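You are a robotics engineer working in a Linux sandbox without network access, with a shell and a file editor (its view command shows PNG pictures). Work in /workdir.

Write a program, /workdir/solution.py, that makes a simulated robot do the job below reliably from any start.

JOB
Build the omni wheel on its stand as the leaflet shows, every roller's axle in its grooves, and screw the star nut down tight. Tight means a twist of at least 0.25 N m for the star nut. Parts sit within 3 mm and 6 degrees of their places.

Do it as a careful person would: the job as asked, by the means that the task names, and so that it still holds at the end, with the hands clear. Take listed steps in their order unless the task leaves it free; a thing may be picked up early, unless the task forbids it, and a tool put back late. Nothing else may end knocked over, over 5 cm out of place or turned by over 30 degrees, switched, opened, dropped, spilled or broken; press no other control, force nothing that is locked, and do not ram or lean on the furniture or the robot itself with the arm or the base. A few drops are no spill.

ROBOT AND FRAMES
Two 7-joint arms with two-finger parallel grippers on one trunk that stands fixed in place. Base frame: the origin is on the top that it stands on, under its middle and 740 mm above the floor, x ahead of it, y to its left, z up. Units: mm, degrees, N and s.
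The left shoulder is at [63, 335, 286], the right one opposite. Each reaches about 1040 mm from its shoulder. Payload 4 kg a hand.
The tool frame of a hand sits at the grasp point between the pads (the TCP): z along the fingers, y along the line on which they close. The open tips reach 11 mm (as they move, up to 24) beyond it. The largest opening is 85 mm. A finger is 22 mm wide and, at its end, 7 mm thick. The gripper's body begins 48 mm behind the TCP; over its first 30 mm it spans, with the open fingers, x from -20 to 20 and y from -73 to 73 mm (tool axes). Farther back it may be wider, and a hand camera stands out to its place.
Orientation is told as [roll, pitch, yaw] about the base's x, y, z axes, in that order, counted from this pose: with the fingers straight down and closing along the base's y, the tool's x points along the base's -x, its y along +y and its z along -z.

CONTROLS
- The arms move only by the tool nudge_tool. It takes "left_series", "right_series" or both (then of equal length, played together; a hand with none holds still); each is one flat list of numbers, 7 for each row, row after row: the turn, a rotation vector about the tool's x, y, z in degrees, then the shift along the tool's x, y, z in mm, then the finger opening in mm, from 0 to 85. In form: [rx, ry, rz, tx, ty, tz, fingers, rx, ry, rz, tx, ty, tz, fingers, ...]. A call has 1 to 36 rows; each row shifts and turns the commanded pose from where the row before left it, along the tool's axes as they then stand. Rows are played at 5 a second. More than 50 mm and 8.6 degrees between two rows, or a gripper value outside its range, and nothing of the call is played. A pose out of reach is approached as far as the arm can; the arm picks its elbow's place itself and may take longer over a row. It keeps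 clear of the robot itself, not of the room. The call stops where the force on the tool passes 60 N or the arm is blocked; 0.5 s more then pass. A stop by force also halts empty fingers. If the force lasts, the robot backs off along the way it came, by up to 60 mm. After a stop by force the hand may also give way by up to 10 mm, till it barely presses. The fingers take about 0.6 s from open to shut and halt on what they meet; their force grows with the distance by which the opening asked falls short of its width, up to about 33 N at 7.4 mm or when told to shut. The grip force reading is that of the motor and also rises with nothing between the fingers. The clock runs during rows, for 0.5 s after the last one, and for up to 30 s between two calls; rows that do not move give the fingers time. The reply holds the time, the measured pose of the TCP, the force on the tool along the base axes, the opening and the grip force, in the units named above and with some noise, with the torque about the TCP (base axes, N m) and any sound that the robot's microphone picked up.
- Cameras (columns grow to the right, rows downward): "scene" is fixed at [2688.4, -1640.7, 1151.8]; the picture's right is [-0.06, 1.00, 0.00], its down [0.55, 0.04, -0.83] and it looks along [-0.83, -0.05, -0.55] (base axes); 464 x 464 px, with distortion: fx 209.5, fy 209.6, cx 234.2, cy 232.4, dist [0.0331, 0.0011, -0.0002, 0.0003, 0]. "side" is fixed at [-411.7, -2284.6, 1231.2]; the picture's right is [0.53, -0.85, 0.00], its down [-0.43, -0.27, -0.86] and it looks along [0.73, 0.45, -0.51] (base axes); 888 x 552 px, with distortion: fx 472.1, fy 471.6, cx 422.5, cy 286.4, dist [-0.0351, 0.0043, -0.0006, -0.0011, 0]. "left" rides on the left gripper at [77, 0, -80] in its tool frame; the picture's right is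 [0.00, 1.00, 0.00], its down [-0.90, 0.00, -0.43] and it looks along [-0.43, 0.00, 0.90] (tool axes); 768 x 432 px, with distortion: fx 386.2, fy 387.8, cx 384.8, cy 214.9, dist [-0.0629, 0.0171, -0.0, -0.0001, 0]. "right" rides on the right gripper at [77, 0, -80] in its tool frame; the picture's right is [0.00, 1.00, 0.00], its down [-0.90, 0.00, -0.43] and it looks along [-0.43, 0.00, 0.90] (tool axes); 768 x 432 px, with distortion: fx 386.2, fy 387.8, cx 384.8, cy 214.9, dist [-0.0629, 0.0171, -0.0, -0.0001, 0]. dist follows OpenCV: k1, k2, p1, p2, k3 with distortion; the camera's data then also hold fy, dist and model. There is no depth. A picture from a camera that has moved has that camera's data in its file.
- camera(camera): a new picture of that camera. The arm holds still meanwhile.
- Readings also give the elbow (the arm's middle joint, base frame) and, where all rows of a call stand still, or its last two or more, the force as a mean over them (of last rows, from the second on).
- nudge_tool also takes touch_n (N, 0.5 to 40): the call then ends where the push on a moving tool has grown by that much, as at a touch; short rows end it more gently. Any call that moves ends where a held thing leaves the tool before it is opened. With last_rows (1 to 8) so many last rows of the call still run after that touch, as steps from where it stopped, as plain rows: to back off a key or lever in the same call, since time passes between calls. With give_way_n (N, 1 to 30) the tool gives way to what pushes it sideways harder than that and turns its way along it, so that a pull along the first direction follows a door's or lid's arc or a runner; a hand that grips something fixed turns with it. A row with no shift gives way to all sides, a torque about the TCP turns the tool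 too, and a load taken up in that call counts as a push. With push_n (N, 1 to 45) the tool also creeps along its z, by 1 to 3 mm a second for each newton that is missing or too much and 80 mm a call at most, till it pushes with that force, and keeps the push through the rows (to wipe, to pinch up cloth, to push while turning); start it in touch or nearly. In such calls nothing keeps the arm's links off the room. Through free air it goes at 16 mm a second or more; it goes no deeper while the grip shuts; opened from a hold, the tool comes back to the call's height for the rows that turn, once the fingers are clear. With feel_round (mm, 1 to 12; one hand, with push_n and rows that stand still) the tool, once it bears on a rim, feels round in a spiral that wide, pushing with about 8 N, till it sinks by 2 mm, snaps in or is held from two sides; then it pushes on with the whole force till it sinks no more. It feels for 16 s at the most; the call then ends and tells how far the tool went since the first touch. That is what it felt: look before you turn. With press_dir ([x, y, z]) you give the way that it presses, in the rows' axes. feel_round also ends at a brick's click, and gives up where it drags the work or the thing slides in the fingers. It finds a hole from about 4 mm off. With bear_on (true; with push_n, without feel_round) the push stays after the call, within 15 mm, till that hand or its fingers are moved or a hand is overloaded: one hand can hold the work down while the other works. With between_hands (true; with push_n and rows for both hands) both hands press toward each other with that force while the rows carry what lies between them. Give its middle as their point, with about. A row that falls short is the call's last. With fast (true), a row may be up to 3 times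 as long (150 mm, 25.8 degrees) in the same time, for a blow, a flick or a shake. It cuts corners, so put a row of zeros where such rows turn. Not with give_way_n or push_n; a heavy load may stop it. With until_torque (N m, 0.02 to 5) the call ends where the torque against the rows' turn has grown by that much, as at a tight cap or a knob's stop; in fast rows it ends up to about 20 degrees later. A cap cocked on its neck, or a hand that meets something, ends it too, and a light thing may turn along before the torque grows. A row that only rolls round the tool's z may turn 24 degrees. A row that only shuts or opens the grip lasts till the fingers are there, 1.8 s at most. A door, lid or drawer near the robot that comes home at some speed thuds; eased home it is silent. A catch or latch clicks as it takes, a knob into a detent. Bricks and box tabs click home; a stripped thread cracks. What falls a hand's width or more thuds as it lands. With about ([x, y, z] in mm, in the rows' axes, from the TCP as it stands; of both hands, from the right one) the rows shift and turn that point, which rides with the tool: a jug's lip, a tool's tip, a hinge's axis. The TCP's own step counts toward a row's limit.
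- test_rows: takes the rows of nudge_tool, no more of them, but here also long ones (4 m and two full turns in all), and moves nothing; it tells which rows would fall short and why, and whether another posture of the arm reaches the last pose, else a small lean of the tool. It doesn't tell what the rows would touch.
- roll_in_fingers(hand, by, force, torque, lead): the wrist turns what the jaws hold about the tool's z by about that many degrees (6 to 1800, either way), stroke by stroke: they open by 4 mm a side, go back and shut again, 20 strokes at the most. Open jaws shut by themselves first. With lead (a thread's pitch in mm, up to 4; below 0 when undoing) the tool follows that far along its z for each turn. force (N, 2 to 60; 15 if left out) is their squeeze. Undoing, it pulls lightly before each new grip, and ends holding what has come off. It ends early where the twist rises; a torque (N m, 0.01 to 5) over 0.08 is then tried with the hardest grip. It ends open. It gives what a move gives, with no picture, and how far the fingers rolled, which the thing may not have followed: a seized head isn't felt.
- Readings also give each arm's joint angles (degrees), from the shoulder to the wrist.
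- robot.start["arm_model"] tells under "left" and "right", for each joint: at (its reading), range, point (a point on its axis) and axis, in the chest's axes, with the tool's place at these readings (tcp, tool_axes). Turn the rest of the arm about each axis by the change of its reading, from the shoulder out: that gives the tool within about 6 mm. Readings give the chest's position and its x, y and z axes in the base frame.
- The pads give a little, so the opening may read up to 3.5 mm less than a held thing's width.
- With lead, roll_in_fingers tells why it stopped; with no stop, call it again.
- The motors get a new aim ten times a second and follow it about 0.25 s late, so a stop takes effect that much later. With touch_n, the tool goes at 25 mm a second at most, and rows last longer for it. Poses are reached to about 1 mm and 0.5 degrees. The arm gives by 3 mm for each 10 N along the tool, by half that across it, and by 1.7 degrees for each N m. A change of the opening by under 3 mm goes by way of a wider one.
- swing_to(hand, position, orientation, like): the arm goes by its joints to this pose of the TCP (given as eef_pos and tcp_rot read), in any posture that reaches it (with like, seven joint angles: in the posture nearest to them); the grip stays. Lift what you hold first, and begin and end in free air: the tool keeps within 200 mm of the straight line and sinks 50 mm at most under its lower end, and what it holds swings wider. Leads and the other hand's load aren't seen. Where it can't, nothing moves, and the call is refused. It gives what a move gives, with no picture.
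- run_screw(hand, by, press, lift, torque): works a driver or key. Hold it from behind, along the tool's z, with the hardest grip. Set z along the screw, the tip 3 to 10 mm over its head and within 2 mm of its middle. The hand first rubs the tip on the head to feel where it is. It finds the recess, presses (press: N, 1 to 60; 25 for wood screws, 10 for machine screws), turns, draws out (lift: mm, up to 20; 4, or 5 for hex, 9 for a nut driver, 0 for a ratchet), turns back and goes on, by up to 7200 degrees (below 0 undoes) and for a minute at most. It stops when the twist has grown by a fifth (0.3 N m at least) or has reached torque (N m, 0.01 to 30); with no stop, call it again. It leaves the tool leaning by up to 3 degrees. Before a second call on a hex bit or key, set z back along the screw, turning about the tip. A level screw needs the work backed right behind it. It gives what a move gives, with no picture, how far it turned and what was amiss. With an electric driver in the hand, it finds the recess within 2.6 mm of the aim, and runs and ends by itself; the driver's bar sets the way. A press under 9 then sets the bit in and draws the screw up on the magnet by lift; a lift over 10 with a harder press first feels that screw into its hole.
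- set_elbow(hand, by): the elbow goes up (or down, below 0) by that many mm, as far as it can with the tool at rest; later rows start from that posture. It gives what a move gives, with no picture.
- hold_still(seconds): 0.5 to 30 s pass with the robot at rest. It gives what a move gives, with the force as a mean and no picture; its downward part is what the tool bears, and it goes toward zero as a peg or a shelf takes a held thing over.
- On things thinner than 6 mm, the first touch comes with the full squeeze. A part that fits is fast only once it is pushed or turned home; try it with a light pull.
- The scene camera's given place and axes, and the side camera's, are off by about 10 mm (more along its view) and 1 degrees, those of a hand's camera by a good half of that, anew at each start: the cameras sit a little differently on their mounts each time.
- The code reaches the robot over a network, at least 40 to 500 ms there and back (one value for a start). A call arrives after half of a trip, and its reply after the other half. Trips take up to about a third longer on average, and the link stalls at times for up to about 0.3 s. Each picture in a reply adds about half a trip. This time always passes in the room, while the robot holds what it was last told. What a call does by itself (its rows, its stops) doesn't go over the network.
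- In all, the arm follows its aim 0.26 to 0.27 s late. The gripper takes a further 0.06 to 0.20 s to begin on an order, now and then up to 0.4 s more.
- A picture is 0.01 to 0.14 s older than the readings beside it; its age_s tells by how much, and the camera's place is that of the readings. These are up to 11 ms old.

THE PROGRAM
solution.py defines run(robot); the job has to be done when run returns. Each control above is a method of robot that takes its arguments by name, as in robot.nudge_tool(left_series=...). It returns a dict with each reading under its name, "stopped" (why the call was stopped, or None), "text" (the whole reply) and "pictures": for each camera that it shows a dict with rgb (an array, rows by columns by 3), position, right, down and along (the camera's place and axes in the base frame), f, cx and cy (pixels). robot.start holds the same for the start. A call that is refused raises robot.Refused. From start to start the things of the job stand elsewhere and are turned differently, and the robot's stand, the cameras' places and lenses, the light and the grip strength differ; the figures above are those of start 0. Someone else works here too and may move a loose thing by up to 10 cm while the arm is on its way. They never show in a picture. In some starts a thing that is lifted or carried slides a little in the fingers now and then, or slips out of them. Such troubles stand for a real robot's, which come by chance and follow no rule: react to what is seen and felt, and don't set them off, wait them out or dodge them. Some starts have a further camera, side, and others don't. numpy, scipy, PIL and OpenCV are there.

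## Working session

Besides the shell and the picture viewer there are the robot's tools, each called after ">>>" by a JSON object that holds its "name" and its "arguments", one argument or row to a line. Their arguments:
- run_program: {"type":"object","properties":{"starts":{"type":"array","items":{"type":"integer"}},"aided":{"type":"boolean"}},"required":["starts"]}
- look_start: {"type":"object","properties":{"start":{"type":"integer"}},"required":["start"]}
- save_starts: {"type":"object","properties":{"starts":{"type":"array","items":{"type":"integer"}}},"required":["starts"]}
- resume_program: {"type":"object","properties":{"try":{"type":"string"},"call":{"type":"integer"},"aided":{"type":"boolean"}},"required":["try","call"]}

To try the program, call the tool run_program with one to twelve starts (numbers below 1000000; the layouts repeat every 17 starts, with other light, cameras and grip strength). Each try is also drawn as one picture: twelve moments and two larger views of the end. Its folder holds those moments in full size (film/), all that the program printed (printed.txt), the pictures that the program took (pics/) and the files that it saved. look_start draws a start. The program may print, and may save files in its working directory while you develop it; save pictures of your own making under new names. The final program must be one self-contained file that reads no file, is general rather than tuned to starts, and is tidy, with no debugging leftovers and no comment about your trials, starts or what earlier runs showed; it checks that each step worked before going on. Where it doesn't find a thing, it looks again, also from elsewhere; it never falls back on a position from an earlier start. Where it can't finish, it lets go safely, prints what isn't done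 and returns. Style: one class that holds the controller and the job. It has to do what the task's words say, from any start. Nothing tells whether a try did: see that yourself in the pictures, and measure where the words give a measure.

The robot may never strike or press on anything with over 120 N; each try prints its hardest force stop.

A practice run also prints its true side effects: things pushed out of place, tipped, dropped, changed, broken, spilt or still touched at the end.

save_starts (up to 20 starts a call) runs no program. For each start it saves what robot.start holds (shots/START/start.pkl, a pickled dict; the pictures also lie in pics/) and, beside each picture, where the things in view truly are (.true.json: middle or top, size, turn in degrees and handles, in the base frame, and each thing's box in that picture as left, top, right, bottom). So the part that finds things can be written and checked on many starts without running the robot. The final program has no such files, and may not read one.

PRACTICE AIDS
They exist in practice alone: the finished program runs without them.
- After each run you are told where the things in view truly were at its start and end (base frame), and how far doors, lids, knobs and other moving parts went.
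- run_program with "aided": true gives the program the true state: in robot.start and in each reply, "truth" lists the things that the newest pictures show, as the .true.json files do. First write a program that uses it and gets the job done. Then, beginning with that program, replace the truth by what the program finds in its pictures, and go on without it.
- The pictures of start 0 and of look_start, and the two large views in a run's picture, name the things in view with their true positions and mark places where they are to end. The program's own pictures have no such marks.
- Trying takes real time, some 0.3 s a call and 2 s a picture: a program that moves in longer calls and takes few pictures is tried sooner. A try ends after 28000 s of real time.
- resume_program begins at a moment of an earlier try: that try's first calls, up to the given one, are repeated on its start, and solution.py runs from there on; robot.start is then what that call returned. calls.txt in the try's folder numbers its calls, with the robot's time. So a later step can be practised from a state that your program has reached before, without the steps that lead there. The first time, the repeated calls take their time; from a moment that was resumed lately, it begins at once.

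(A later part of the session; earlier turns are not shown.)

```bash
cd /workdir && ls && wc -l src/*.py && cat mk.py && cat src/b_robot.py
```

```text
dev
lg.py
mk.py
mos.py
mosaic0.py
ov.py
ov2.py
pic.py
pics
plan.py
runs
shots
show_true.py
sm.py
solution.py
src
st.py
start0
view
  470 src/a_vision.py
  758 src/b_robot.py
 1228 total
"""mk.py final | dev [experiment.py [run call]]"""
import sys,pickle,base64,glob
s=open('src/a_vision.py').read()+open('src/b_robot.py').read()
if sys.argv[1]!='final':
    s+=open('dev/tail.py').read()
    if len(sys.argv)>2: s+=open(sys.argv[2]).read()
    if len(sys.argv)>3:
        f=glob.glob(f'runs/{sys.argv[3]}*/**/log.pkl',recursive=True)[0]; c=int(sys.argv[4])
        s+=f"\nCALL={c}\nSTATE={base64.b64encode(pickle.load(open(f,'rb'))[1][c])!r}\n"
compile(s,'solution.py','exec'); open('solution.py','w').write(s)


# ---------------------------------------------------------------- the hand

FINGERS_DOWN = np.diag([1.0, -1.0, -1.0])
HAND_BOXES = np.array([((-20, -73, -78), (20, 73, -48)), ((-60, -45, -125), (45, 45, -78)),
                       ((-45, -45, -310), (45, 45, -125)), ((45, -45, -110), (100, 45, -68))], float)


def hand_axes(azimuth, lean):
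    """The tool's axes with its camera side towards `azimuth` and its fingers leaning that way."""
    return rot([0, 0, azimuth]) @ rot([0, -lean, 0]) @ FINGERS_DOWN


def euler_angles(pose):
    """Roll, pitch and yaw of a tool, as the robot tells them."""
    axes = pose[:3, :3] * [-1, 1, -1]
    return [float(heading(axes[2, :0:-1])), float(-np.degrees(np.arcsin(axes[2, 0]))),
            float(heading(axes[:, 0]))]


def backed(pose, distance):
    return pose @ frame([0, 0, -distance])


def route(start, goal):
    """Poses on the straight way to a goal, no more than a row apart."""
    shift, turn = goal[:3, 3] - start[:3, 3], rot_vector(inv(start) @ goal)
    count = int(max(norm(shift) / 42, norm(turn) / 8)) + 1
    return [frame(start[:3, 3] + share * shift, start[:3, :3] @ rot(share * turn))
            for share in np.arange(1, count + 1) / count]


def hand_points(opening, margin):
    """Points spread through the hand grown by `margin`, closest together in the fingers."""
    clouds = []
    for boxes, spacing in ((finger_boxes(opening), 6), (HAND_BOXES, 11)):
        for low, high in boxes:
            axes = [np.linspace(a - margin, b + margin, int((b - a) / spacing) + 2)
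                    for a, b in zip(low, high)]
            clouds.append(np.stack(np.meshgrid(*axes), -1).reshape(-1, 3))
    return np.vstack(clouds)


# Per part: the width between the pads and how far its reading may be off, the opening to come
# with, the heights between which the pads may lie, and the hand's azimuths and leans to choose from.
GRIPS = {
    BOTTOM.name: Record(width=58, doubt=4, opening=74, low=3, high=18,
                        azimuths=range(0, 360, 90), leans=(30, 35, 40)),
    MIDDLE.name: Record(width=58, doubt=4, opening=74, low=19, high=36,
                        azimuths=range(45, 360, 90), leans=(0, 10, 20, 30, 40)),
    TOP.name: Record(width=38, doubt=4, opening=56, low=13.5, high=23.5,
                     azimuths=range(0, 360, 30), leans=(0, 15, 25, *range(35, 71, 5))),
    NUT.name: Record(width=39.6, doubt=3, opening=58, low=5, high=19,
                     azimuths=range(0, 360, 60), leans=(0, 15, 25, *range(35, 71, 5))),
    ROLLER.name: Record(width=62, doubt=1.3, opening=76,
                        azimuths=(0, 180), leans=(0, 10, 20, 30, 40, 45, 50)),
}


def grip_pose(part, azimuth, lean):
    """The tool's pose in the frame of the part that it grips; a roller is held by its axle's ends."""
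    grip, axes, slope = GRIPS[part.name], hand_axes(azimuth, lean), np.radians(lean)
    if part is ROLLER:
        tips = 7.5 * axes[:, 2]
    else:
        tips = rot([0, 0, azimuth]) @ [(grip.high - grip.low) * np.tan(slope) / 2, 0,
                                       grip.low + 11 * np.sin(slope)]
    return frame(tips - finger_reach(grip.width) * axes[:, 2], axes)


# ---------------------------------------------------------------- the job

WORK_AREA = ((100, 1080), (-440, 80))
SURVEY = np.array([(560, -200), (760, -200), (270, -210)])
SURVEY_SHIFTS = ((0, 0), (40, 90), (-30, -70))
TRAVEL_HEIGHT, STAND_OFF = 225, 85
COLLISION_COST = 200
BOARD_TOP, COLLAR_TOP, POST_TOP, THREAD_TOP, STUD_TOP = 10.0, 41.8, 117.8, 128.0, 138.0
AXLE_RADIUS, AXLE_DEPTH, BARREL_RADIUS = 46.2, 4.2, 16.3
PITCH, TIGHT = 1.25, 0.45


class Mishap(Exception):
    """A step went other than planned and can be tried again."""


class Unfinished(Exception):
    """A step of the job cannot be done."""


class WheelBuilder:
    def __init__(self, robot):
        self.robot, self.reading = robot, robot.start
        self.opening = {"left": 85.0, "right": 85.0}
        arm = robot.start["arm_model"]["right"]
        shoulder, elbow, wrist = np.array(arm["point"])[[1, 3, 5]]
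        self.shoulder = shoulder + robot.start["chest position"]
        self.links = norm(np.array([elbow - shoulder, wrist - elbow, arm["tcp"] - wrist]))
        self.camera_on_hand = inv(self.hand()) @ make_view(robot.start["pictures"]["right"], None, 0).pose
        self.mount = np.eye(4)
        self.bench = self.stand = self.held = None
        self.loose, self.built, self.vacant = [], [], []

    # ------------------------------------------------------------ moving

    def hand(self, side="right"):
        roll, pitch, yaw = self.reading[f"{side}_tcp_rot"]
        axes = rot([0, 0, yaw]) @ rot([0, pitch, 0]) @ rot([roll, 0, 0]) @ np.diag([-1.0, 1.0, -1.0])
        return frame(self.reading[f"{side}_eef_pos"], axes)

    def width(self):
        return self.reading["right_grip_width"]

    def force(self):
        return np.array(self.reading["right_wrist_force"])

    def posture(self, pose):
        """The right arm's joint angles at a pose, with the elbow up, and how far it is stretched."""
        upper, fore, hand = self.links
        line = pose[:3, 3] - hand * pose[:3, 2] - self.shoulder
        stretch, across = norm(line), unit(np.cross(UP, line))
        along = min((stretch ** 2 + upper ** 2 - fore ** 2) / (2 * stretch), upper)
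        elbow = along * unit(line) + np.sqrt(upper ** 2 - along ** 2) * np.cross(unit(line), across)
        forearm = unit(line - elbow)
        hinge = np.cross(forearm, pose[:3, 2])
        joints = [heading(line), heading([elbow @ UP, np.cross(UP, elbow) @ across]), 0.0,
                  angle_between(elbow, forearm),
                  heading([hinge @ across, np.cross(hinge, across) @ forearm]),
                  angle_between(forearm, pose[:3, 2]),
                  heading([-hinge @ pose[:3, 1], hinge @ pose[:3, 0]])]
        return np.array(joints), stretch

    def strain(self, pose):
        """Grows as a pose nears the limits of the arm or the leaflet's side of the bench."""
        joints, stretch = self.posture(pose)
        twist, bend, roll = abs(joints[4:])
        body = put(pose, np.array([[100, 0, -80], [0, 0, -280]]))
        excess = [(stretch - 690) / 2, (stretch - 725) * 10, (290 - stretch) / 2, 22 - bend, bend - 103, (twist - 65) / 4,
                  (roll - 150) / 6, *(body[:, 1] + 20 - 0.36 * body[:, 2]) / 6]
        return (np.maximum(excess, 0) ** 2).sum()

    def order(self, control, **arguments):
        """Calls a control; tells whether it ran to its end, and notices a part slipping out."""
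        self.reading = control(**arguments)
        stop = self.reading["stopped"] or ""
        if self.held is not None and self.held.firm:
            if "left the tool" in stop or abs(self.width() - self.held.width) > 2.5:
                raise Mishap(f"the {self.held.part.name} slipped")
        return not stop and "out of reach" not in self.reading["text"]

    def play(self, path, rest=0, side="right", **options):
        """Plays one row for each pose and then `rest` still ones; tells whether nothing stopped it."""
        poses = [self.hand(side), *path]
        poses += poses[-1:] * rest
        steps = [inv(a) @ b for a, b in zip(poses, poses[1:])]
        rows = [[*rot_vector(step).round(4), *step[:3, 3].round(4), self.opening[side]] for step in steps]
        calls = [{f"{side}_series": np.ravel(rows[i:i + 36]).tolist()} for i in range(0, len(rows), 36)]
        return all(self.order(self.robot.nudge_tool, **series, **options) for series in calls)

    def move(self, goal, rest=2, **options):
        return self.play(route(self.hand(), goal), rest, **options)

    def feel(self, goal, force):
        """Creeps towards a pose; tells whether it got there without a touch of that force."""
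        return self.move(goal, rest=0, touch_n=force)

    def swing(self, goal, joints, side="right"):
        """Goes to a pose by the joints; tells whether the robot found a way."""
        try:
            self.order(self.robot.swing_to, hand=side, position=goal[:3, 3].tolist(),
                       orientation=euler_angles(goal), like=np.clip(joints, -170, 170).tolist())
        except self.robot.Refused:
            return False
        return True

    def cross(self, goal):
        """Swings to a pose, if need be by way of an upright one with the wrist rolled half way."""
        joints = self.posture(goal)[0]
        if self.swing(goal, joints):
            return
        roll = (self.reading["right_joint angles"][6] + joints[6]) / 2
        place = (self.hand()[:3, 3] + goal[:3, 3]) / 2 + UP * 40
        half_way = min((frame(place, hand_axes(azimuth, 0)) for azimuth in range(0, 360, 10)),
                       key=lambda pose: abs(self.posture(pose)[0][6] - roll))
        for pose in (half_way, goal):
            if not self.swing(pose, self.posture(pose)[0]):
                self.move(pose, rest=0)

    def rise(self):
        if self.hand()[2, 3] < TRAVEL_HEIGHT - 10:
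            self.move(at_height(self.hand(), TRAVEL_HEIGHT), rest=0)

    def travel(self, goal):
        """Goes to a pose in free air, crossing above everything on the bench."""
        distance, angle = gap(self.hand(), goal)
        if distance > 40 or angle > 20:
            above = at_height(goal, max(goal[2, 3], TRAVEL_HEIGHT))
            self.rise()
            self.cross(above)
            if gap(self.hand(), above)[0] > 40:
                raise Mishap("the arm was stopped on its way")
        self.move(goal, rest=3)
        if gap(self.hand(), goal)[0] > 15:
            raise Mishap("the arm did not get to its place")

    def settle(self, goal, tolerance, tries=12):
        """Aims anew until the hand is within `tolerance` along and about the goal's axes, or presses."""
        for attempt in range(tries):
            error = inv(self.hand()) @ goal
            error = np.r_[error[:3, 3], rot_vector(error)]
            if np.all(abs(error) < np.array(tolerance) * (1 + attempt / 15)) or norm(self.force()) > 7:
                return
            self.move(self.hand() @ nudged(error * np.where(abs(error) > 2, 0.9, 0.5)), rest=1)

    def set_fingers(self, opening):
        self.opening["right"] = float(opening)
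        self.play([], rest=3)

    def park_left_arm(self):
        """Takes the left hand over the leaflet, its elbow upright and so clear of the wall."""
        start, mirror = self.hand("left"), np.diag([1.0, -1.0, 1.0, 1.0])
        self.play(route(start, at_height(start, max(start[2, 3], 335))), side="left")
        aside = frame([480, 250, 380], hand_axes(195, 0))
        if not self.swing(aside, self.posture(mirror @ aside @ mirror)[0], "left"):
            self.play(route(self.hand("left"), aside), side="left")

    # ------------------------------------------------------------ looking

    def look(self):
        view = make_view(self.robot.camera(camera="right")["pictures"]["right"], None, self.width())
        view.hand = view.pose @ inv(self.camera_on_hand)
        return view

    def gaze(self, point, azimuth, lean, distance):
        """The hand's pose that has `point` in the middle of the picture."""
        pose = frame(rotation=hand_axes(azimuth, lean))
        return frame(point - put(pose @ self.camera_on_hand, UP * distance)) @ pose

    def look_down_at(self, x, y, z=0, distance=440):
        """A wide view from whichever side is easiest on the arm."""
        poses = [(self.gaze(np.array([x, y, z]), azimuth, lean, distance),
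                  abs(azimuth) / 30 + abs(lean - 25) / 5)
                 for azimuth in (0, 90, -90) for lean in (5, 15, 25, 35, 45)]
        self.opening["right"] = 85.0
        self.travel(min(poses, key=lambda entry: self.strain(entry[0]) + entry[1])[0])
        return self.look()

    def obstacles(self, but=None):
        things = [(STAND, self.stand)] if self.stand is not None else []
        return things + [(item.part, item.pose) for item in self.built + self.loose if item is not but]

    def refit(self, part, guess, views, spread, but=None, slack=12):
        """The fit of a part near `guess`, or None unless edges and colour bear it out."""
        if part is ROLLER:
            spread = [*spread[:4], 0.01, spread[5]]
        others = self.obstacles(but)
        if self.held is not None:
            others.append((self.held.part, views[-1].hand @ self.held.pose))
        others = [(other, pose) for other, pose in others if norm(pose[:2, 3] - guess[:2, 3]) < 150
                  and (other.colour != part.colour or gap(pose, guess)[0] > 25)]
        result = fit(part, guess, spread, views, self.mount, others, slack, 8 if slack else 4)
        camera = views[-1].pose @ self.mount
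        if part.colour == "black" and colour_share(part, result.pose, views[-1], camera, self.bench) < 0.7:
            return None
        return result if result.support > (0.6 if len(views) == 1 else 0.45) else None

    def is_plausible(self, part, result):
        """Whether a loose part shows plainly, and is no shadow under a plate or in a pocket."""
        if result is None or result.shown < 0.6:
            return False
        if part.colour != "black":
            return True
        place, turn = result.pose[:3, 3], heading(result.pose[:3, 0])
        pockets = [self.pocket(plate, angle) for plate in self.plates() for angle in range(0, 360, 45)]
        in_pocket = any(norm(place[:2] - pocket[:2, 3]) < 12
                        and abs(wrap(turn - heading(pocket[:3, 0]), 180)) < 20 for pocket in pockets)
        in_plate = any(norm(place[:2] - pose[:2, 3]) < plate.radius and place[2] < pose[2, 3] + plate.height + 8
                       for plate, pose in self.obstacles() if plate in (BOTTOM, MIDDLE, TOP))
        return place[2] + part.level > 11 and not in_plate and not (in_pocket and part is ROLLER)

    def recognise(self, part, guess, views, spread, but=None, slack=0):
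        """Fits a loose part near `guess`; where that does not convince, also as leaning on an edge."""
        results = [self.refit(part, guess, views, spread, but, slack)]
        if part is not ROLLER or len(views) > 1:
            if results[0] is None or (results[0].support < 0.8 and part is not ROLLER):
                pivot = frame(UP * part.level)
< truncated lines 321-493 >
...part, item.pose, views, spread, item, 20)
            if result is None:
                self.forget([item])
                self.note(part, views[-1])
                continue
            moved, item.pose = gap(result.pose, item.pose), result.pose
            if np.all(np.less(moved, (14, 10))):
                if self.grasp(item, grip):
                    return
                failed.append(item.pose @ grip)
        raise Unfinished(f"the {part.name} could not be picked up")

    def close_on(self, item, grasp):
        """Comes down round a part and shuts the fingers; tells whether they hold it as they should."""
        style = GRIPS[item.part.name]
        if not self.feel(backed(grasp, 2), 6):
            return False
        self.settle(grasp, [1.0, 1.5, 0.8, 1.5, 1.5, 1.5], tries=5)
        self.set_fingers(0)
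        return abs(self.width() - style.width) < style.doubt

    def grasp(self, item, grip):
        """Takes hold of a part from the stand-off and lifts it; tells whether it is in the hand."""
        part, grasp = item.part, item.pose @ grip
        holds = self.close_on(item, grasp)
        in_hand, start = inv(self.hand()) @ item.pose, self.hand()
        if holds:
            on_post = self.off_axis(item.pose) < 10
            self.feel(raised(start, STUD_TOP + 8 - item.pose[2, 3] if on_post else 10), 15)
            self.play([], rest=3)
            if part is ROLLER and self.force()[2] < -1.8:  # too heavy: its cradle has come along
                holds = False
                self.feel(start, 5)
        if not holds or self.width() < 3:
            self.set_fingers(GRIPS[part.name].opening)
            self.move(backed(grasp, STAND_OFF))
            return False
        if part is ROLLER:
            in_hand = frame(in_hand[:3, 3] * [1, 0, 1], FINGERS_DOWN)
        elif part is not NUT and tilt(item.pose) < 3 and self.off_axis(item.pose) > 150:
            self.vacant.append(levelled(item.pose))
        self.held = Record(part=part, pose=in_hand, width=self.width(), firm=True)
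        self.forget([other for other in self.loose if other is item or other.part is part is not ROLLER])
        lifted = raised(self.hand(), 14)
        self.play([lifted, *route(lifted, backed(lifted, 40 if on_post else STAND_OFF))], rest=2)
        self.check_hold(self.look())
        return True

    def check_hold(self, view):
        """Measures anew how the held part sits in the fingers."""
        part, style = self.held.part, GRIPS[self.held.part.name]
        spread = [3, 0.5, 3, 1, 1, 1] if part is ROLLER else [3, 3, 3, 4, 4, 4]
        for slack in (12, 40):
            result = self.refit(part, view.hand @ self.held.pose, [view], spread, slack=slack)
            if result is not None and abs(self.width() - style.width) < style.doubt + 1:
                self.held.pose = inv(view.hand) @ result.pose
                return
        raise Mishap(f"the {part.name} does not sit right in the fingers")

    def carried(self):
        return self.hand() @ self.held.pose

    def off_axis(self, pose):
        return norm(pose[:2, 3] - self.stand[:2, 3])

    def let_go(self, opening, distance=STAND_OFF):
        self.held = None
        self.set_fingers(opening)
        self.move(backed(self.hand(), distance), rest=3)

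    def set_down(self):
        """Lowers what the fingers hold until it rests where a plate has lain, or else straight down."""
        part, grip = self.held.part, inv(self.held.pose)
        if self.off_axis(self.carried()) < 10:
            self.feel(raised(self.hand(), max(STUD_TOP + 8 - self.carried()[2, 3], 0)), 20)
        free = [place for place in self.vacant
                if all(gap(place, item.pose)[0] > part.radius + item.part.radius for item in self.loose)]
        goals = [raised(place, 60) @ turned(z=turn) @ turned(y=-lean) @ grip for place in free
                 for turn in range(0, 360, 30) for lean in ((0, 20, 40) if part is ROLLER else (0,))]
        if goals:
            with suppress(Mishap):
                self.travel(min(goals, key=lambda goal: self.strain(goal) + self.strain(raised(goal, -50))))
        self.feel(raised(self.hand(), -self.carried()[2, 3] - 5), 4)

    def free_hand(self, seat=None):
        """Lets go without a fall: over its seat a part is left there, elsewhere it is laid down."""
        if self.held is not None:
            self.held.firm = False
            offset = self.carried()[:3, 3] - (np.inf if seat is None else seat[:3, 3])
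            if self.width() > 3 and not (norm(offset[:2]) < 5 and offset[2] < 20):
                self.set_down()
            self.let_go(min(self.width() + 16, 85), 40)
        self.rise()

    # ------------------------------------------------------------ the steps

    def plates(self):
        return [item for item in self.built if item.part.colour != "black"]

    def next_seat(self):
        """Where the next plate or the nut belongs, on top of what is built."""
        plates = self.plates()
        turn = wrap(heading(plates[-1].pose[:3, 0]) - heading(self.stand[:3, 0]), 90) if plates else 0
        return raised(self.stand, COLLAR_TOP + sum(item.part.height for item in plates)) @ turned(z=turn)

    def pocket(self, plate, turn):
        """Where a roller lies with its axle in the plate's grooves."""
        return levelled(at_height(plate.pose, plate.top)) @ turned(z=turn) @ frame([AXLE_RADIUS, 0, -AXLE_DEPTH])

    def add(self, part, find_seat, place, inspect):
        """Fetches a part and places it, again if need be, until `inspect` finds it in its seat."""
        for _ in range(6):
            try:
                self.fetch(part, find_seat())
                place(find_seat())
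            except Mishap:
                self.free_hand(find_seat())
                self.follow_stand()
            pose = inspect(find_seat())
            if pose is not None:
                self.built.append(Record(part=part, pose=pose, top=find_seat()[2, 3] + part.height))
                return
            self.search(part)
        raise Unfinished(f"the {part.name} does not go into its place")

    def lower(self, stages, twist):
        """Feels the held part down through those of the poses that lie below it, up to a touch."""
        for stage in stages:
            goal = stage @ turned(z=twist) @ inv(self.held.pose)
            if goal[2, 3] < self.hand()[2, 3] + 2:
                if not self.feel(goal, 8):
                    return
                if stage is not stages[-1]:
                    self.settle(goal, [0.6, 0.6, 0.8, 0.6, 0.6, 0.6])

    def thread_on(self, stages, home):
        """Lowers the held part through poses on the stand's axis, and lets go at height `home`."""
        self.travel(at_height(stages[0], STUD_TOP + 15) @ inv(self.held.pose))
        twists = [0, 0.7, -0.7, 0, 1.5, -1.5, 0.7, -0.7, 2.5, -2.5]
        for attempt in range(len(twists)):
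            self.check_hold(self.look())
            self.lower(stages, twists[0])
            if attempt and self.carried()[2, 3] > max(POST_TOP - 6, home + 2.5):
                self.play([], rest=2, push_n=8, feel_round=4, press_dir=(-self.hand()[2, :3]).tolist())
            above = self.carried()[2, 3] - home
            if above < -5:
                self.move(raised(self.hand(), 30))
                raise Mishap(f"nothing bears the {self.held.part.name}")
            if above < 2.5:
                self.let_go(GRIPS[self.held.part.name].opening)
                return
            if above < 13:  # its pockets have met the ends of the rollers
                twists.pop(0)
            self.move(raised(self.hand(), 5))
        raise Mishap(f"the {self.held.part.name} does not go down")

    def see_on_stand(self, part, guess, low, high):
        """The pose of a part that is seen on the stand's axis between two heights, or None."""
        x, y, z = guess[:3, 3]
        for attempt in range(2):
            near = gap(self.hand(), guess)[0] < 150 and attempt == 0
            view = self.look() if near else self.look_down_at(x + 40 * attempt, y, z, 250)
            results = [self.refit(part, guess @ turned(z=turn), [view], [1, 1, 4, 2, 2, 5])
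                       for turn in (range(0, NUT.period, 10) if part is NUT else [0])]
            best = max(filter(None, results), key=lambda result: result.support, default=None)
            if best is not None and low < best.pose[2, 3] < high and self.off_axis(best.pose) < 3:
                return best.pose
        return None

    def add_plate(self, part):
        def place(seat):
            aim = self.plan_place(part, seat, inv(self.held.pose), self.hand())[1]
            square_on = aim @ turned(z=wrap(heading(self.stand[:3, 0]) - heading(aim[:3, 0]), 90))
            self.thread_on([*(at_height(square_on, z) for z in (STUD_TOP + 4, POST_TOP + 2, POST_TOP - 8)),
                            raised(aim, 13), raised(aim, -8)], seat[2, 3])

        self.add(part, self.next_seat, place,
                 lambda seat: self.see_on_stand(part, seat, seat[2, 3] - 4, seat[2, 3] + 3))

    def add_bottom_plate(self):
        """The first plate, once it sits, also serves to refine the camera's place on the hand."""
        self.add_plate(BOTTOM)
        plate, stations = self.built[-1], ((110, 25, 210), (20, 0, 220), (-90, 0, 220))
        result = self.calibrate(BOTTOM, plate.pose, [], stations, [(STAND, self.stand)])
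        if result.support > 0.6:
            plate.pose, self.mount = result.pose, result.mount

    def lay_roller(self, plate, turn):
        """Brings the axle over its grooves, the finger tips just above the plate, and lets it sink in."""
        self.travel(raised(self.pocket(plate, turn), 55) @ inv(self.held.pose))
        view = self.look()
        self.check_hold(view)
        result = self.refit(plate.part, plate.pose, [view], [1, 1, 1, 0.5, 0.5, 3], plate)
        if result is None:
            raise Mishap(f"the {plate.part.name} is not in its place")
        plate.pose = result.pose
        goal = at_height(self.pocket(plate, turn) @ inv(self.held.pose), plate.top + 1.5 + finger_reach(62))
        for _ in range(3):
            self.settle(raised(goal, 14), [1, 0.8, 2, 1, 1, 1])
            self.feel(goal, 5)
            if self.hand()[2, 3] < goal[2, 3] + 3:
                self.settle(goal, [0.9, 0.45, 1, 1, 1, 0.8])
                self.let_go(70, 32)
                return
            self.move(raised(self.hand(), 8))
        raise Mishap("the roller does not go into its pocket")

    def touch_roller(self, seat):
        """Feels the barrel's top, which lies low enough only with the axle in both grooves."""
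        tips_on_top = raised(seat, BARREL_RADIUS + finger_reach(0)) @ frame(rotation=FINGERS_DOWN)
        self.travel(raised(tips_on_top, 16))
        for _ in range(3):
            self.set_fingers(0)
            touched = not self.feel(raised(tips_on_top, -6), 3)
            excess = self.hand()[2, 3] - tips_on_top[2, 3]
            if not touched or excess > 14:
                return None
            if excess < 2:
                return seat
            self.move(raised(tips_on_top, 20))
            self.set_fingers(70)
            pinch = at_height(tips_on_top, seat[2, 3] + AXLE_DEPTH + 2 + finger_reach(43))
            self.feel(pinch, 5)
            self.settle(pinch, [1, 0.5, 1, 1, 1, 1])
            self.set_fingers(41)  # the barrel's ends between the pads centre it in the pocket
            self.let_go(70, 30)
        return None

    def add_rollers(self, first_turn):
        plate = self.built[-1]
        for turn in range(first_turn, 360, 90):
            self.add(ROLLER, lambda: self.pocket(plate, turn), lambda _: self.lay_roller(plate, turn),
                     self.touch_roller)

    def add_nut(self):
        """Leaves the nut on the stud, resting on the start of the thread."""
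        def place(seat):
            aim = self.plan_place(NUT, seat, inv(self.held.pose), self.hand())[1]
            self.thread_on([at_height(aim, STUD_TOP + 3), raised(aim, -8)], THREAD_TOP + 0.5)

        self.add(NUT, lambda: at_height(self.stand, THREAD_TOP), place,
                 lambda seat: self.see_on_stand(NUT, seat, THREAD_TOP - 8, THREAD_TOP + 6))

    def tighten_nut(self):
        """Starts the thread under a light push, then turns the nut until it bears on the plate."""
        nut, home = self.built.pop(), self.built[-1].top
        for _ in range(3):
            upright = levelled(frame([*self.stand[:2, 3], nut.pose[2, 3]], nut.pose[:3, :3]))
            grasp = min((upright @ grip_pose(NUT, azimuth, 0) for azimuth in GRIPS[NUT.name].azimuths),
                        key=lambda pose: abs(self.posture(pose)[0][6] - 115))
            self.opening["right"] = GRIPS[NUT.name].opening
            self.travel(backed(grasp, 40))
            self.close_on(nut, grasp)
            self.play([self.hand() @ turned(z=angle) for angle in range(12, 181, 12)], rest=1,
                      push_n=4, until_torque=0.3)
            self.set_fingers(56)
            self.move(self.hand() @ turned(z=-120))
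            stops = 0
            for _ in range(6):
                self.settle(frame([*self.stand[:2, 3], self.hand()[2, 3]],
                                  hand_axes(heading(self.hand()[:3, 0]), 0)), [0.5, 0.5, 1, 0.6, 0.6, 3])
                self.order(self.robot.roll_in_fingers, hand="right", by=900, lead=PITCH, force=15, torque=TIGHT)
                stops = stops + 1 if "torque asked for" in (self.reading["stopped"] or "") else 0
                if stops == 2:
                    break
            self.let_go(60)
            pose = self.see_on_stand(NUT, at_height(self.stand, home + 1), home - 4, STUD_TOP)
            if pose is None:
                break
            nut.pose = pose
            if stops == 2 and pose[2, 3] < home + 4:
                return
        raise Unfinished("the star nut is not tight on the plate")

    def get_ready(self):
        self.park_left_arm()
        self.find_stand()
        self.survey([BOTTOM, MIDDLE, TOP, NUT, ROLLER])

    def build(self):
        steps = [("finding the stand and the parts", self.get_ready),
                 ("the orange plate", self.add_bottom_plate),
                 ("the lower rollers", lambda: self.add_rollers(0)),
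                 ("the white plate", lambda: self.add_plate(MIDDLE)),
                 ("the upper rollers", lambda: self.add_rollers(45)),
                 ("the yellow plate", lambda: self.add_plate(TOP)),
                 ("putting the star nut on", self.add_nut),
                 ("tightening the star nut", self.tighten_nut)]
        try:
            while steps:
                steps[0][1]()
                steps.pop(0)
        except (Mishap, Unfinished, self.robot.Refused) as trouble:
            print(f"Stopped because {trouble}. Not done: {', '.join(name for name, _ in steps)}.")
        self.free_hand()


def run(robot):
    WheelBuilder(robot).build()
```

```bash
cd /workdir && sed -n 305,500p src/b_robot.py
```

```text
            rivals = [item for item in self.loose
                      if item.part.colour == part.colour and gap(item.pose, result.pose)[0] < 30]
            if all(worth > item.worth for item in rivals):
                self.forget(rivals)
                self.loose.append(Record(part=part, pose=result.pose, worth=worth))

    def forget(self, items):
        self.loose = [item for item in self.loose if all(item is not other for other in items)]

    def calibrate(self, part, pose, views, stations, others=()):
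        """Fits a part and the camera's true place on the hand to pairs of views from several sides."""
        result = Record(pose=pose, mount=self.mount)
        for azimuth, lean, distance in stations:
            station = self.gaze(put(result.pose, UP * 30), azimuth, lean, distance)
            for aside in (-0.3, 0.3):
                self.travel(station @ frame([0, aside * distance, 0]))
                views = views + [self.look()]
                for slack in (30, 4):
                    result = fit(part, result.pose, [6, 6, 1, 0.3, 0.3, 3], views, result.mount, others,
                                 slack, mount_spread=[3, 3, 5, 0.5, 0.5, 0.5])
        return result

    def find_stand(self):
        """Finds the stand with a camera whose place on the hand is at first known only roughly."""
        for x, y in np.vstack([SURVEY[:2] + shift for shift in SURVEY_SHIFTS]):
            view = self.look_down_at(x, y)
            if self.bench is None:
                self.bench = bench_colour(view, WORK_AREA)
            mounts = [frame(UP * forward) for forward in range(-24, 25, 8)]
            fits = [fit(STAND, guess, [5, 5, 2, 0.5, 0.5, 4], [view], mount, reach=5) for mount in mounts
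                    for guess in spot(STAND, view, view.pose @ mount, WORK_AREA, 0, self.bench, 1)]
            best = max(fits, key=lambda result: result.support, default=None)
            if best is not None and best.support > 0.5:
                self.mount = best.mount
                result = self.calibrate(STAND, best.pose, [view], ((0, 0, 300), (-100, 0, 280), (110, 20, 280)))
                if result.support > 0.5:
                    self.stand, self.mount = levelled(at_height(result.pose, 0)), result.mount
                    return
        raise Unfinished("the stand was not found")

    def survey(self, parts, shift=(0, 0)):
        for x, y in SURVEY + shift:
            view = self.look_down_at(x, y)
            for part in parts:
                self.note(part, view)

    def follow_stand(self):
        """Returns a view of the stand; if it was pushed, all that is built has gone along with it."""
        top = ([Record(part=STAND, pose=self.stand)] + self.plates())[-1]
        view, shifts = self.look_down_at(*self.stand[:2, 3], 60, 370), [np.eye(4)]
        for guess in spot(top.part, view, view.pose @ self.mount, self.around_stand(190),
                          top.pose[2, 3], self.bench, 1):
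            turn = wrap(heading(guess[:3, 0]) - heading(top.pose[:3, 0]), 90)
            shifts.append(frame(guess[:3, 3], rot(UP * turn)) @ frame(-top.pose[:3, 3]))
        best = max((fit(STAND, shift @ self.stand, [5, 5, 0.2, 0.1, 0.1, 4], [view], self.mount,
                        [(item.part, shift @ item.pose) for item in self.built], 10) for shift in shifts),
                   key=lambda result: result.support)
        if best.support > 0.5 and max(gap(best.pose, self.stand)) > 1.5:
            shift = levelled(at_height(best.pose, 0)) @ inv(self.stand)
            self.stand = shift @ self.stand
            for item in self.built:
                item.pose = shift @ item.pose
        return view

    def around_stand(self, reach):
        return self.stand[:2, 3:] + [-reach, reach]

    def search(self, part):
        """Looks afresh for the loose parts of one kind, also on top of what is built."""
        self.forget([item for item in self.loose if item.part is part])
        view, top = self.follow_stand(), self.next_seat()[2, 3]
        for floor in [top - 3] if part is ROLLER else np.arange(top, THREAD_TOP, 15):
            self.note(part, view, self.around_stand(130), floor)
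        self.survey([part])

    # ------------------------------------------------------------ picking up and letting go

    def crowding(self, poses, opening, but=None):
        """Grows as the hand at any of these poses comes near the bench or a known part."""
        cost = 0.0
        for margin, weight in ((0.5, COLLISION_COST), (4, 8)):
            cloud = hand_points(opening, margin)
            points = np.stack([put(pose, cloud) for pose in poses])
            cost += weight * (points[..., 2] < np.where(cloud[:, 2] < -20, BOARD_TOP, 0)).any()
            points = points[points[..., 2] < STUD_TOP]
            for part, pose in self.obstacles(but):
                near = points[norm(points[:, :2] - pose[:2, 3]) < part.radius + 5]
                cost += weight * part.inside(put(inv(pose), near)).any()
        return cost

    def plan_place(self, part, seat, grip, start):
        """Of the turns that the part's symmetry allows, the cost and seat easiest to reach from `start`."""
        seats = [seat @ turned(z=turn) for turn in range(0, 360, part.period)]
        roll = self.posture(start)[0][6]
        costs = [self.strain(s @ grip) + self.strain(at_height(s, STUD_TOP + 15) @ grip)
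                 + ((self.posture(s @ grip)[0][6] - roll) / 100) ** 2 for s in seats]
        return min(costs), seats[int(np.argmin(costs))]

    def plan_grip(self, item, seat, failed):
        """The cost and the grip, if any, that suit best both where a part lies and where it goes."""
        part, style, plans = item.part, GRIPS[item.part.name], []
        for azimuth in style.azimuths:
            for lean in style.leans:
                grip = grip_pose(part, azimuth, lean)
                grasp = item.pose @ grip
                cost = lean / 4 + self.strain(grasp) + self.strain(backed(grasp, STAND_OFF))
                cost += 40 * sum(np.all(np.less(gap(grasp, other), (10, 15))) for other in failed)
                if part is not ROLLER:
                    cost += self.plan_place(part, seat, grip, grasp)[0]
                plans.append((cost - 50 * item.worth, grip))
        best = (10 * COLLISION_COST, None)
        for cost, grip in sorted(plans, key=lambda plan: plan[0]):
            way = [backed(item.pose @ grip, distance) for distance in (STAND_OFF, 50, 20, 0)]
            if cost < best[0] and self.crowding([way[0], raised(way[0], 40)], style.opening) < COLLISION_COST:
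                cost += self.crowding(way[1:], style.opening, item)
                best = min(best, (cost, grip), key=lambda plan: plan[0])
        return best

    def approach(self, item, grip):
        """Goes to the stand-off and returns close views; the depth of a black part takes two."""
        opening = self.opening["right"] = GRIPS[item.part.name].opening
        stand_off = backed(item.pose @ grip, STAND_OFF)
        if item.part.colour != "black":
            self.travel(stand_off)
            return [self.look()]
        shifts = ((110, 0, 0), (70, 0, 0), (0, 90, 0), (0, -90, 0), (90, 0, -70), (0, 0, -90))
        sides = [stand_off @ frame(shift) for shift in shifts]
        costs = [3 * rank + self.strain(side) + self.crowding(route(stand_off, raised(side, -10)), opening)
                 for rank, side in enumerate(sides)]
        self.travel(sides[int(np.argmin(costs))])
        first = self.look()
        self.move(stand_off, rest=3)
        return [first, self.look()]

    def fetch(self, part, seat):
        """Picks up a part of this kind, wherever it lies by now; one on the stand comes first."""
        failed, shifts = [], list(SURVEY_SHIFTS)
        spread = [6, 6, 6, 0.2 if part is ROLLER else 5, 5, 6]
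        for _ in range(16):
            while not any(item.part is part for item in self.loose):
                if not shifts:
                    raise Unfinished(f"no {part.name} was found within reach")
                self.survey([part], shifts.pop(0))
            items = [item for item in self.loose if item.part is part]
            items = [item for item in items if self.off_axis(item.pose) < 70] or items
            _, grip, item = min(((*self.plan_grip(item, seat, failed), item) for item in items),
                                key=lambda plan: plan[0])
            if grip is None:
                self.forget(items)
                continue
            try:
                views = self.approach(item, grip)
            except Mishap:
                failed.append(item.pose @ grip)
                continue
            result = self.recognise(part, item.pose, views, spread, item, 20)
            if result is None:
                self.forget([item])
                self.note(part, views[-1])
                continue
            moved, item.pose = gap(result.pose, item.pose), result.pose
            if np.all(np.less(moved, (14, 10))):
                if self.grasp(item, grip):
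                    return
                failed.append(item.pose @ grip)
        raise Unfinished(f"the {part.name} could not be picked up")

    def close_on(self, item, grasp):
        """Comes down round a part and shuts the fingers; tells whether they hold it as they should."""
        style = GRIPS[item.part.name]
        if not self.feel(backed(grasp, 2), 6):
            return False
        self.settle(grasp, [1.0, 1.5, 0.8, 1.5, 1.5, 1.5], tries=5)
        self.set_fingers(0)
        return abs(self.width() - style.width) < style.doubt

    def grasp(self, item, grip):
        """Takes hold of a part from the stand-off and lifts it; tells whether it is in the hand."""
        part, grasp = item.part, item.pose @ grip
        holds = self.close_on(item, grasp)
        in_hand, start = inv(self.hand()) @ item.pose, self.hand()
        if holds:
            on_post = self.off_axis(item.pose) < 10
            self.feel(raised(start, STUD_TOP + 8 - item.pose[2, 3] if on_post else 10), 15)
            self.play([], rest=3)
            if part is ROLLER and self.force()[2] < -1.8:  # too heavy: its cradle has come along
                holds = False
                self.feel(start, 5)
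        if not holds or self.width() < 3:
            self.set_fingers(GRIPS[part.name].opening)
            self.move(backed(grasp, STAND_OFF))
            return False
        if part is ROLLER:
            in_hand = frame(in_hand[:3, 3] * [1, 0, 1], FINGERS_DOWN)
        elif part is not NUT and tilt(item.pose) < 3 and self.off_axis(item.pose) > 150:
            self.vacant.append(levelled(item.pose))
```

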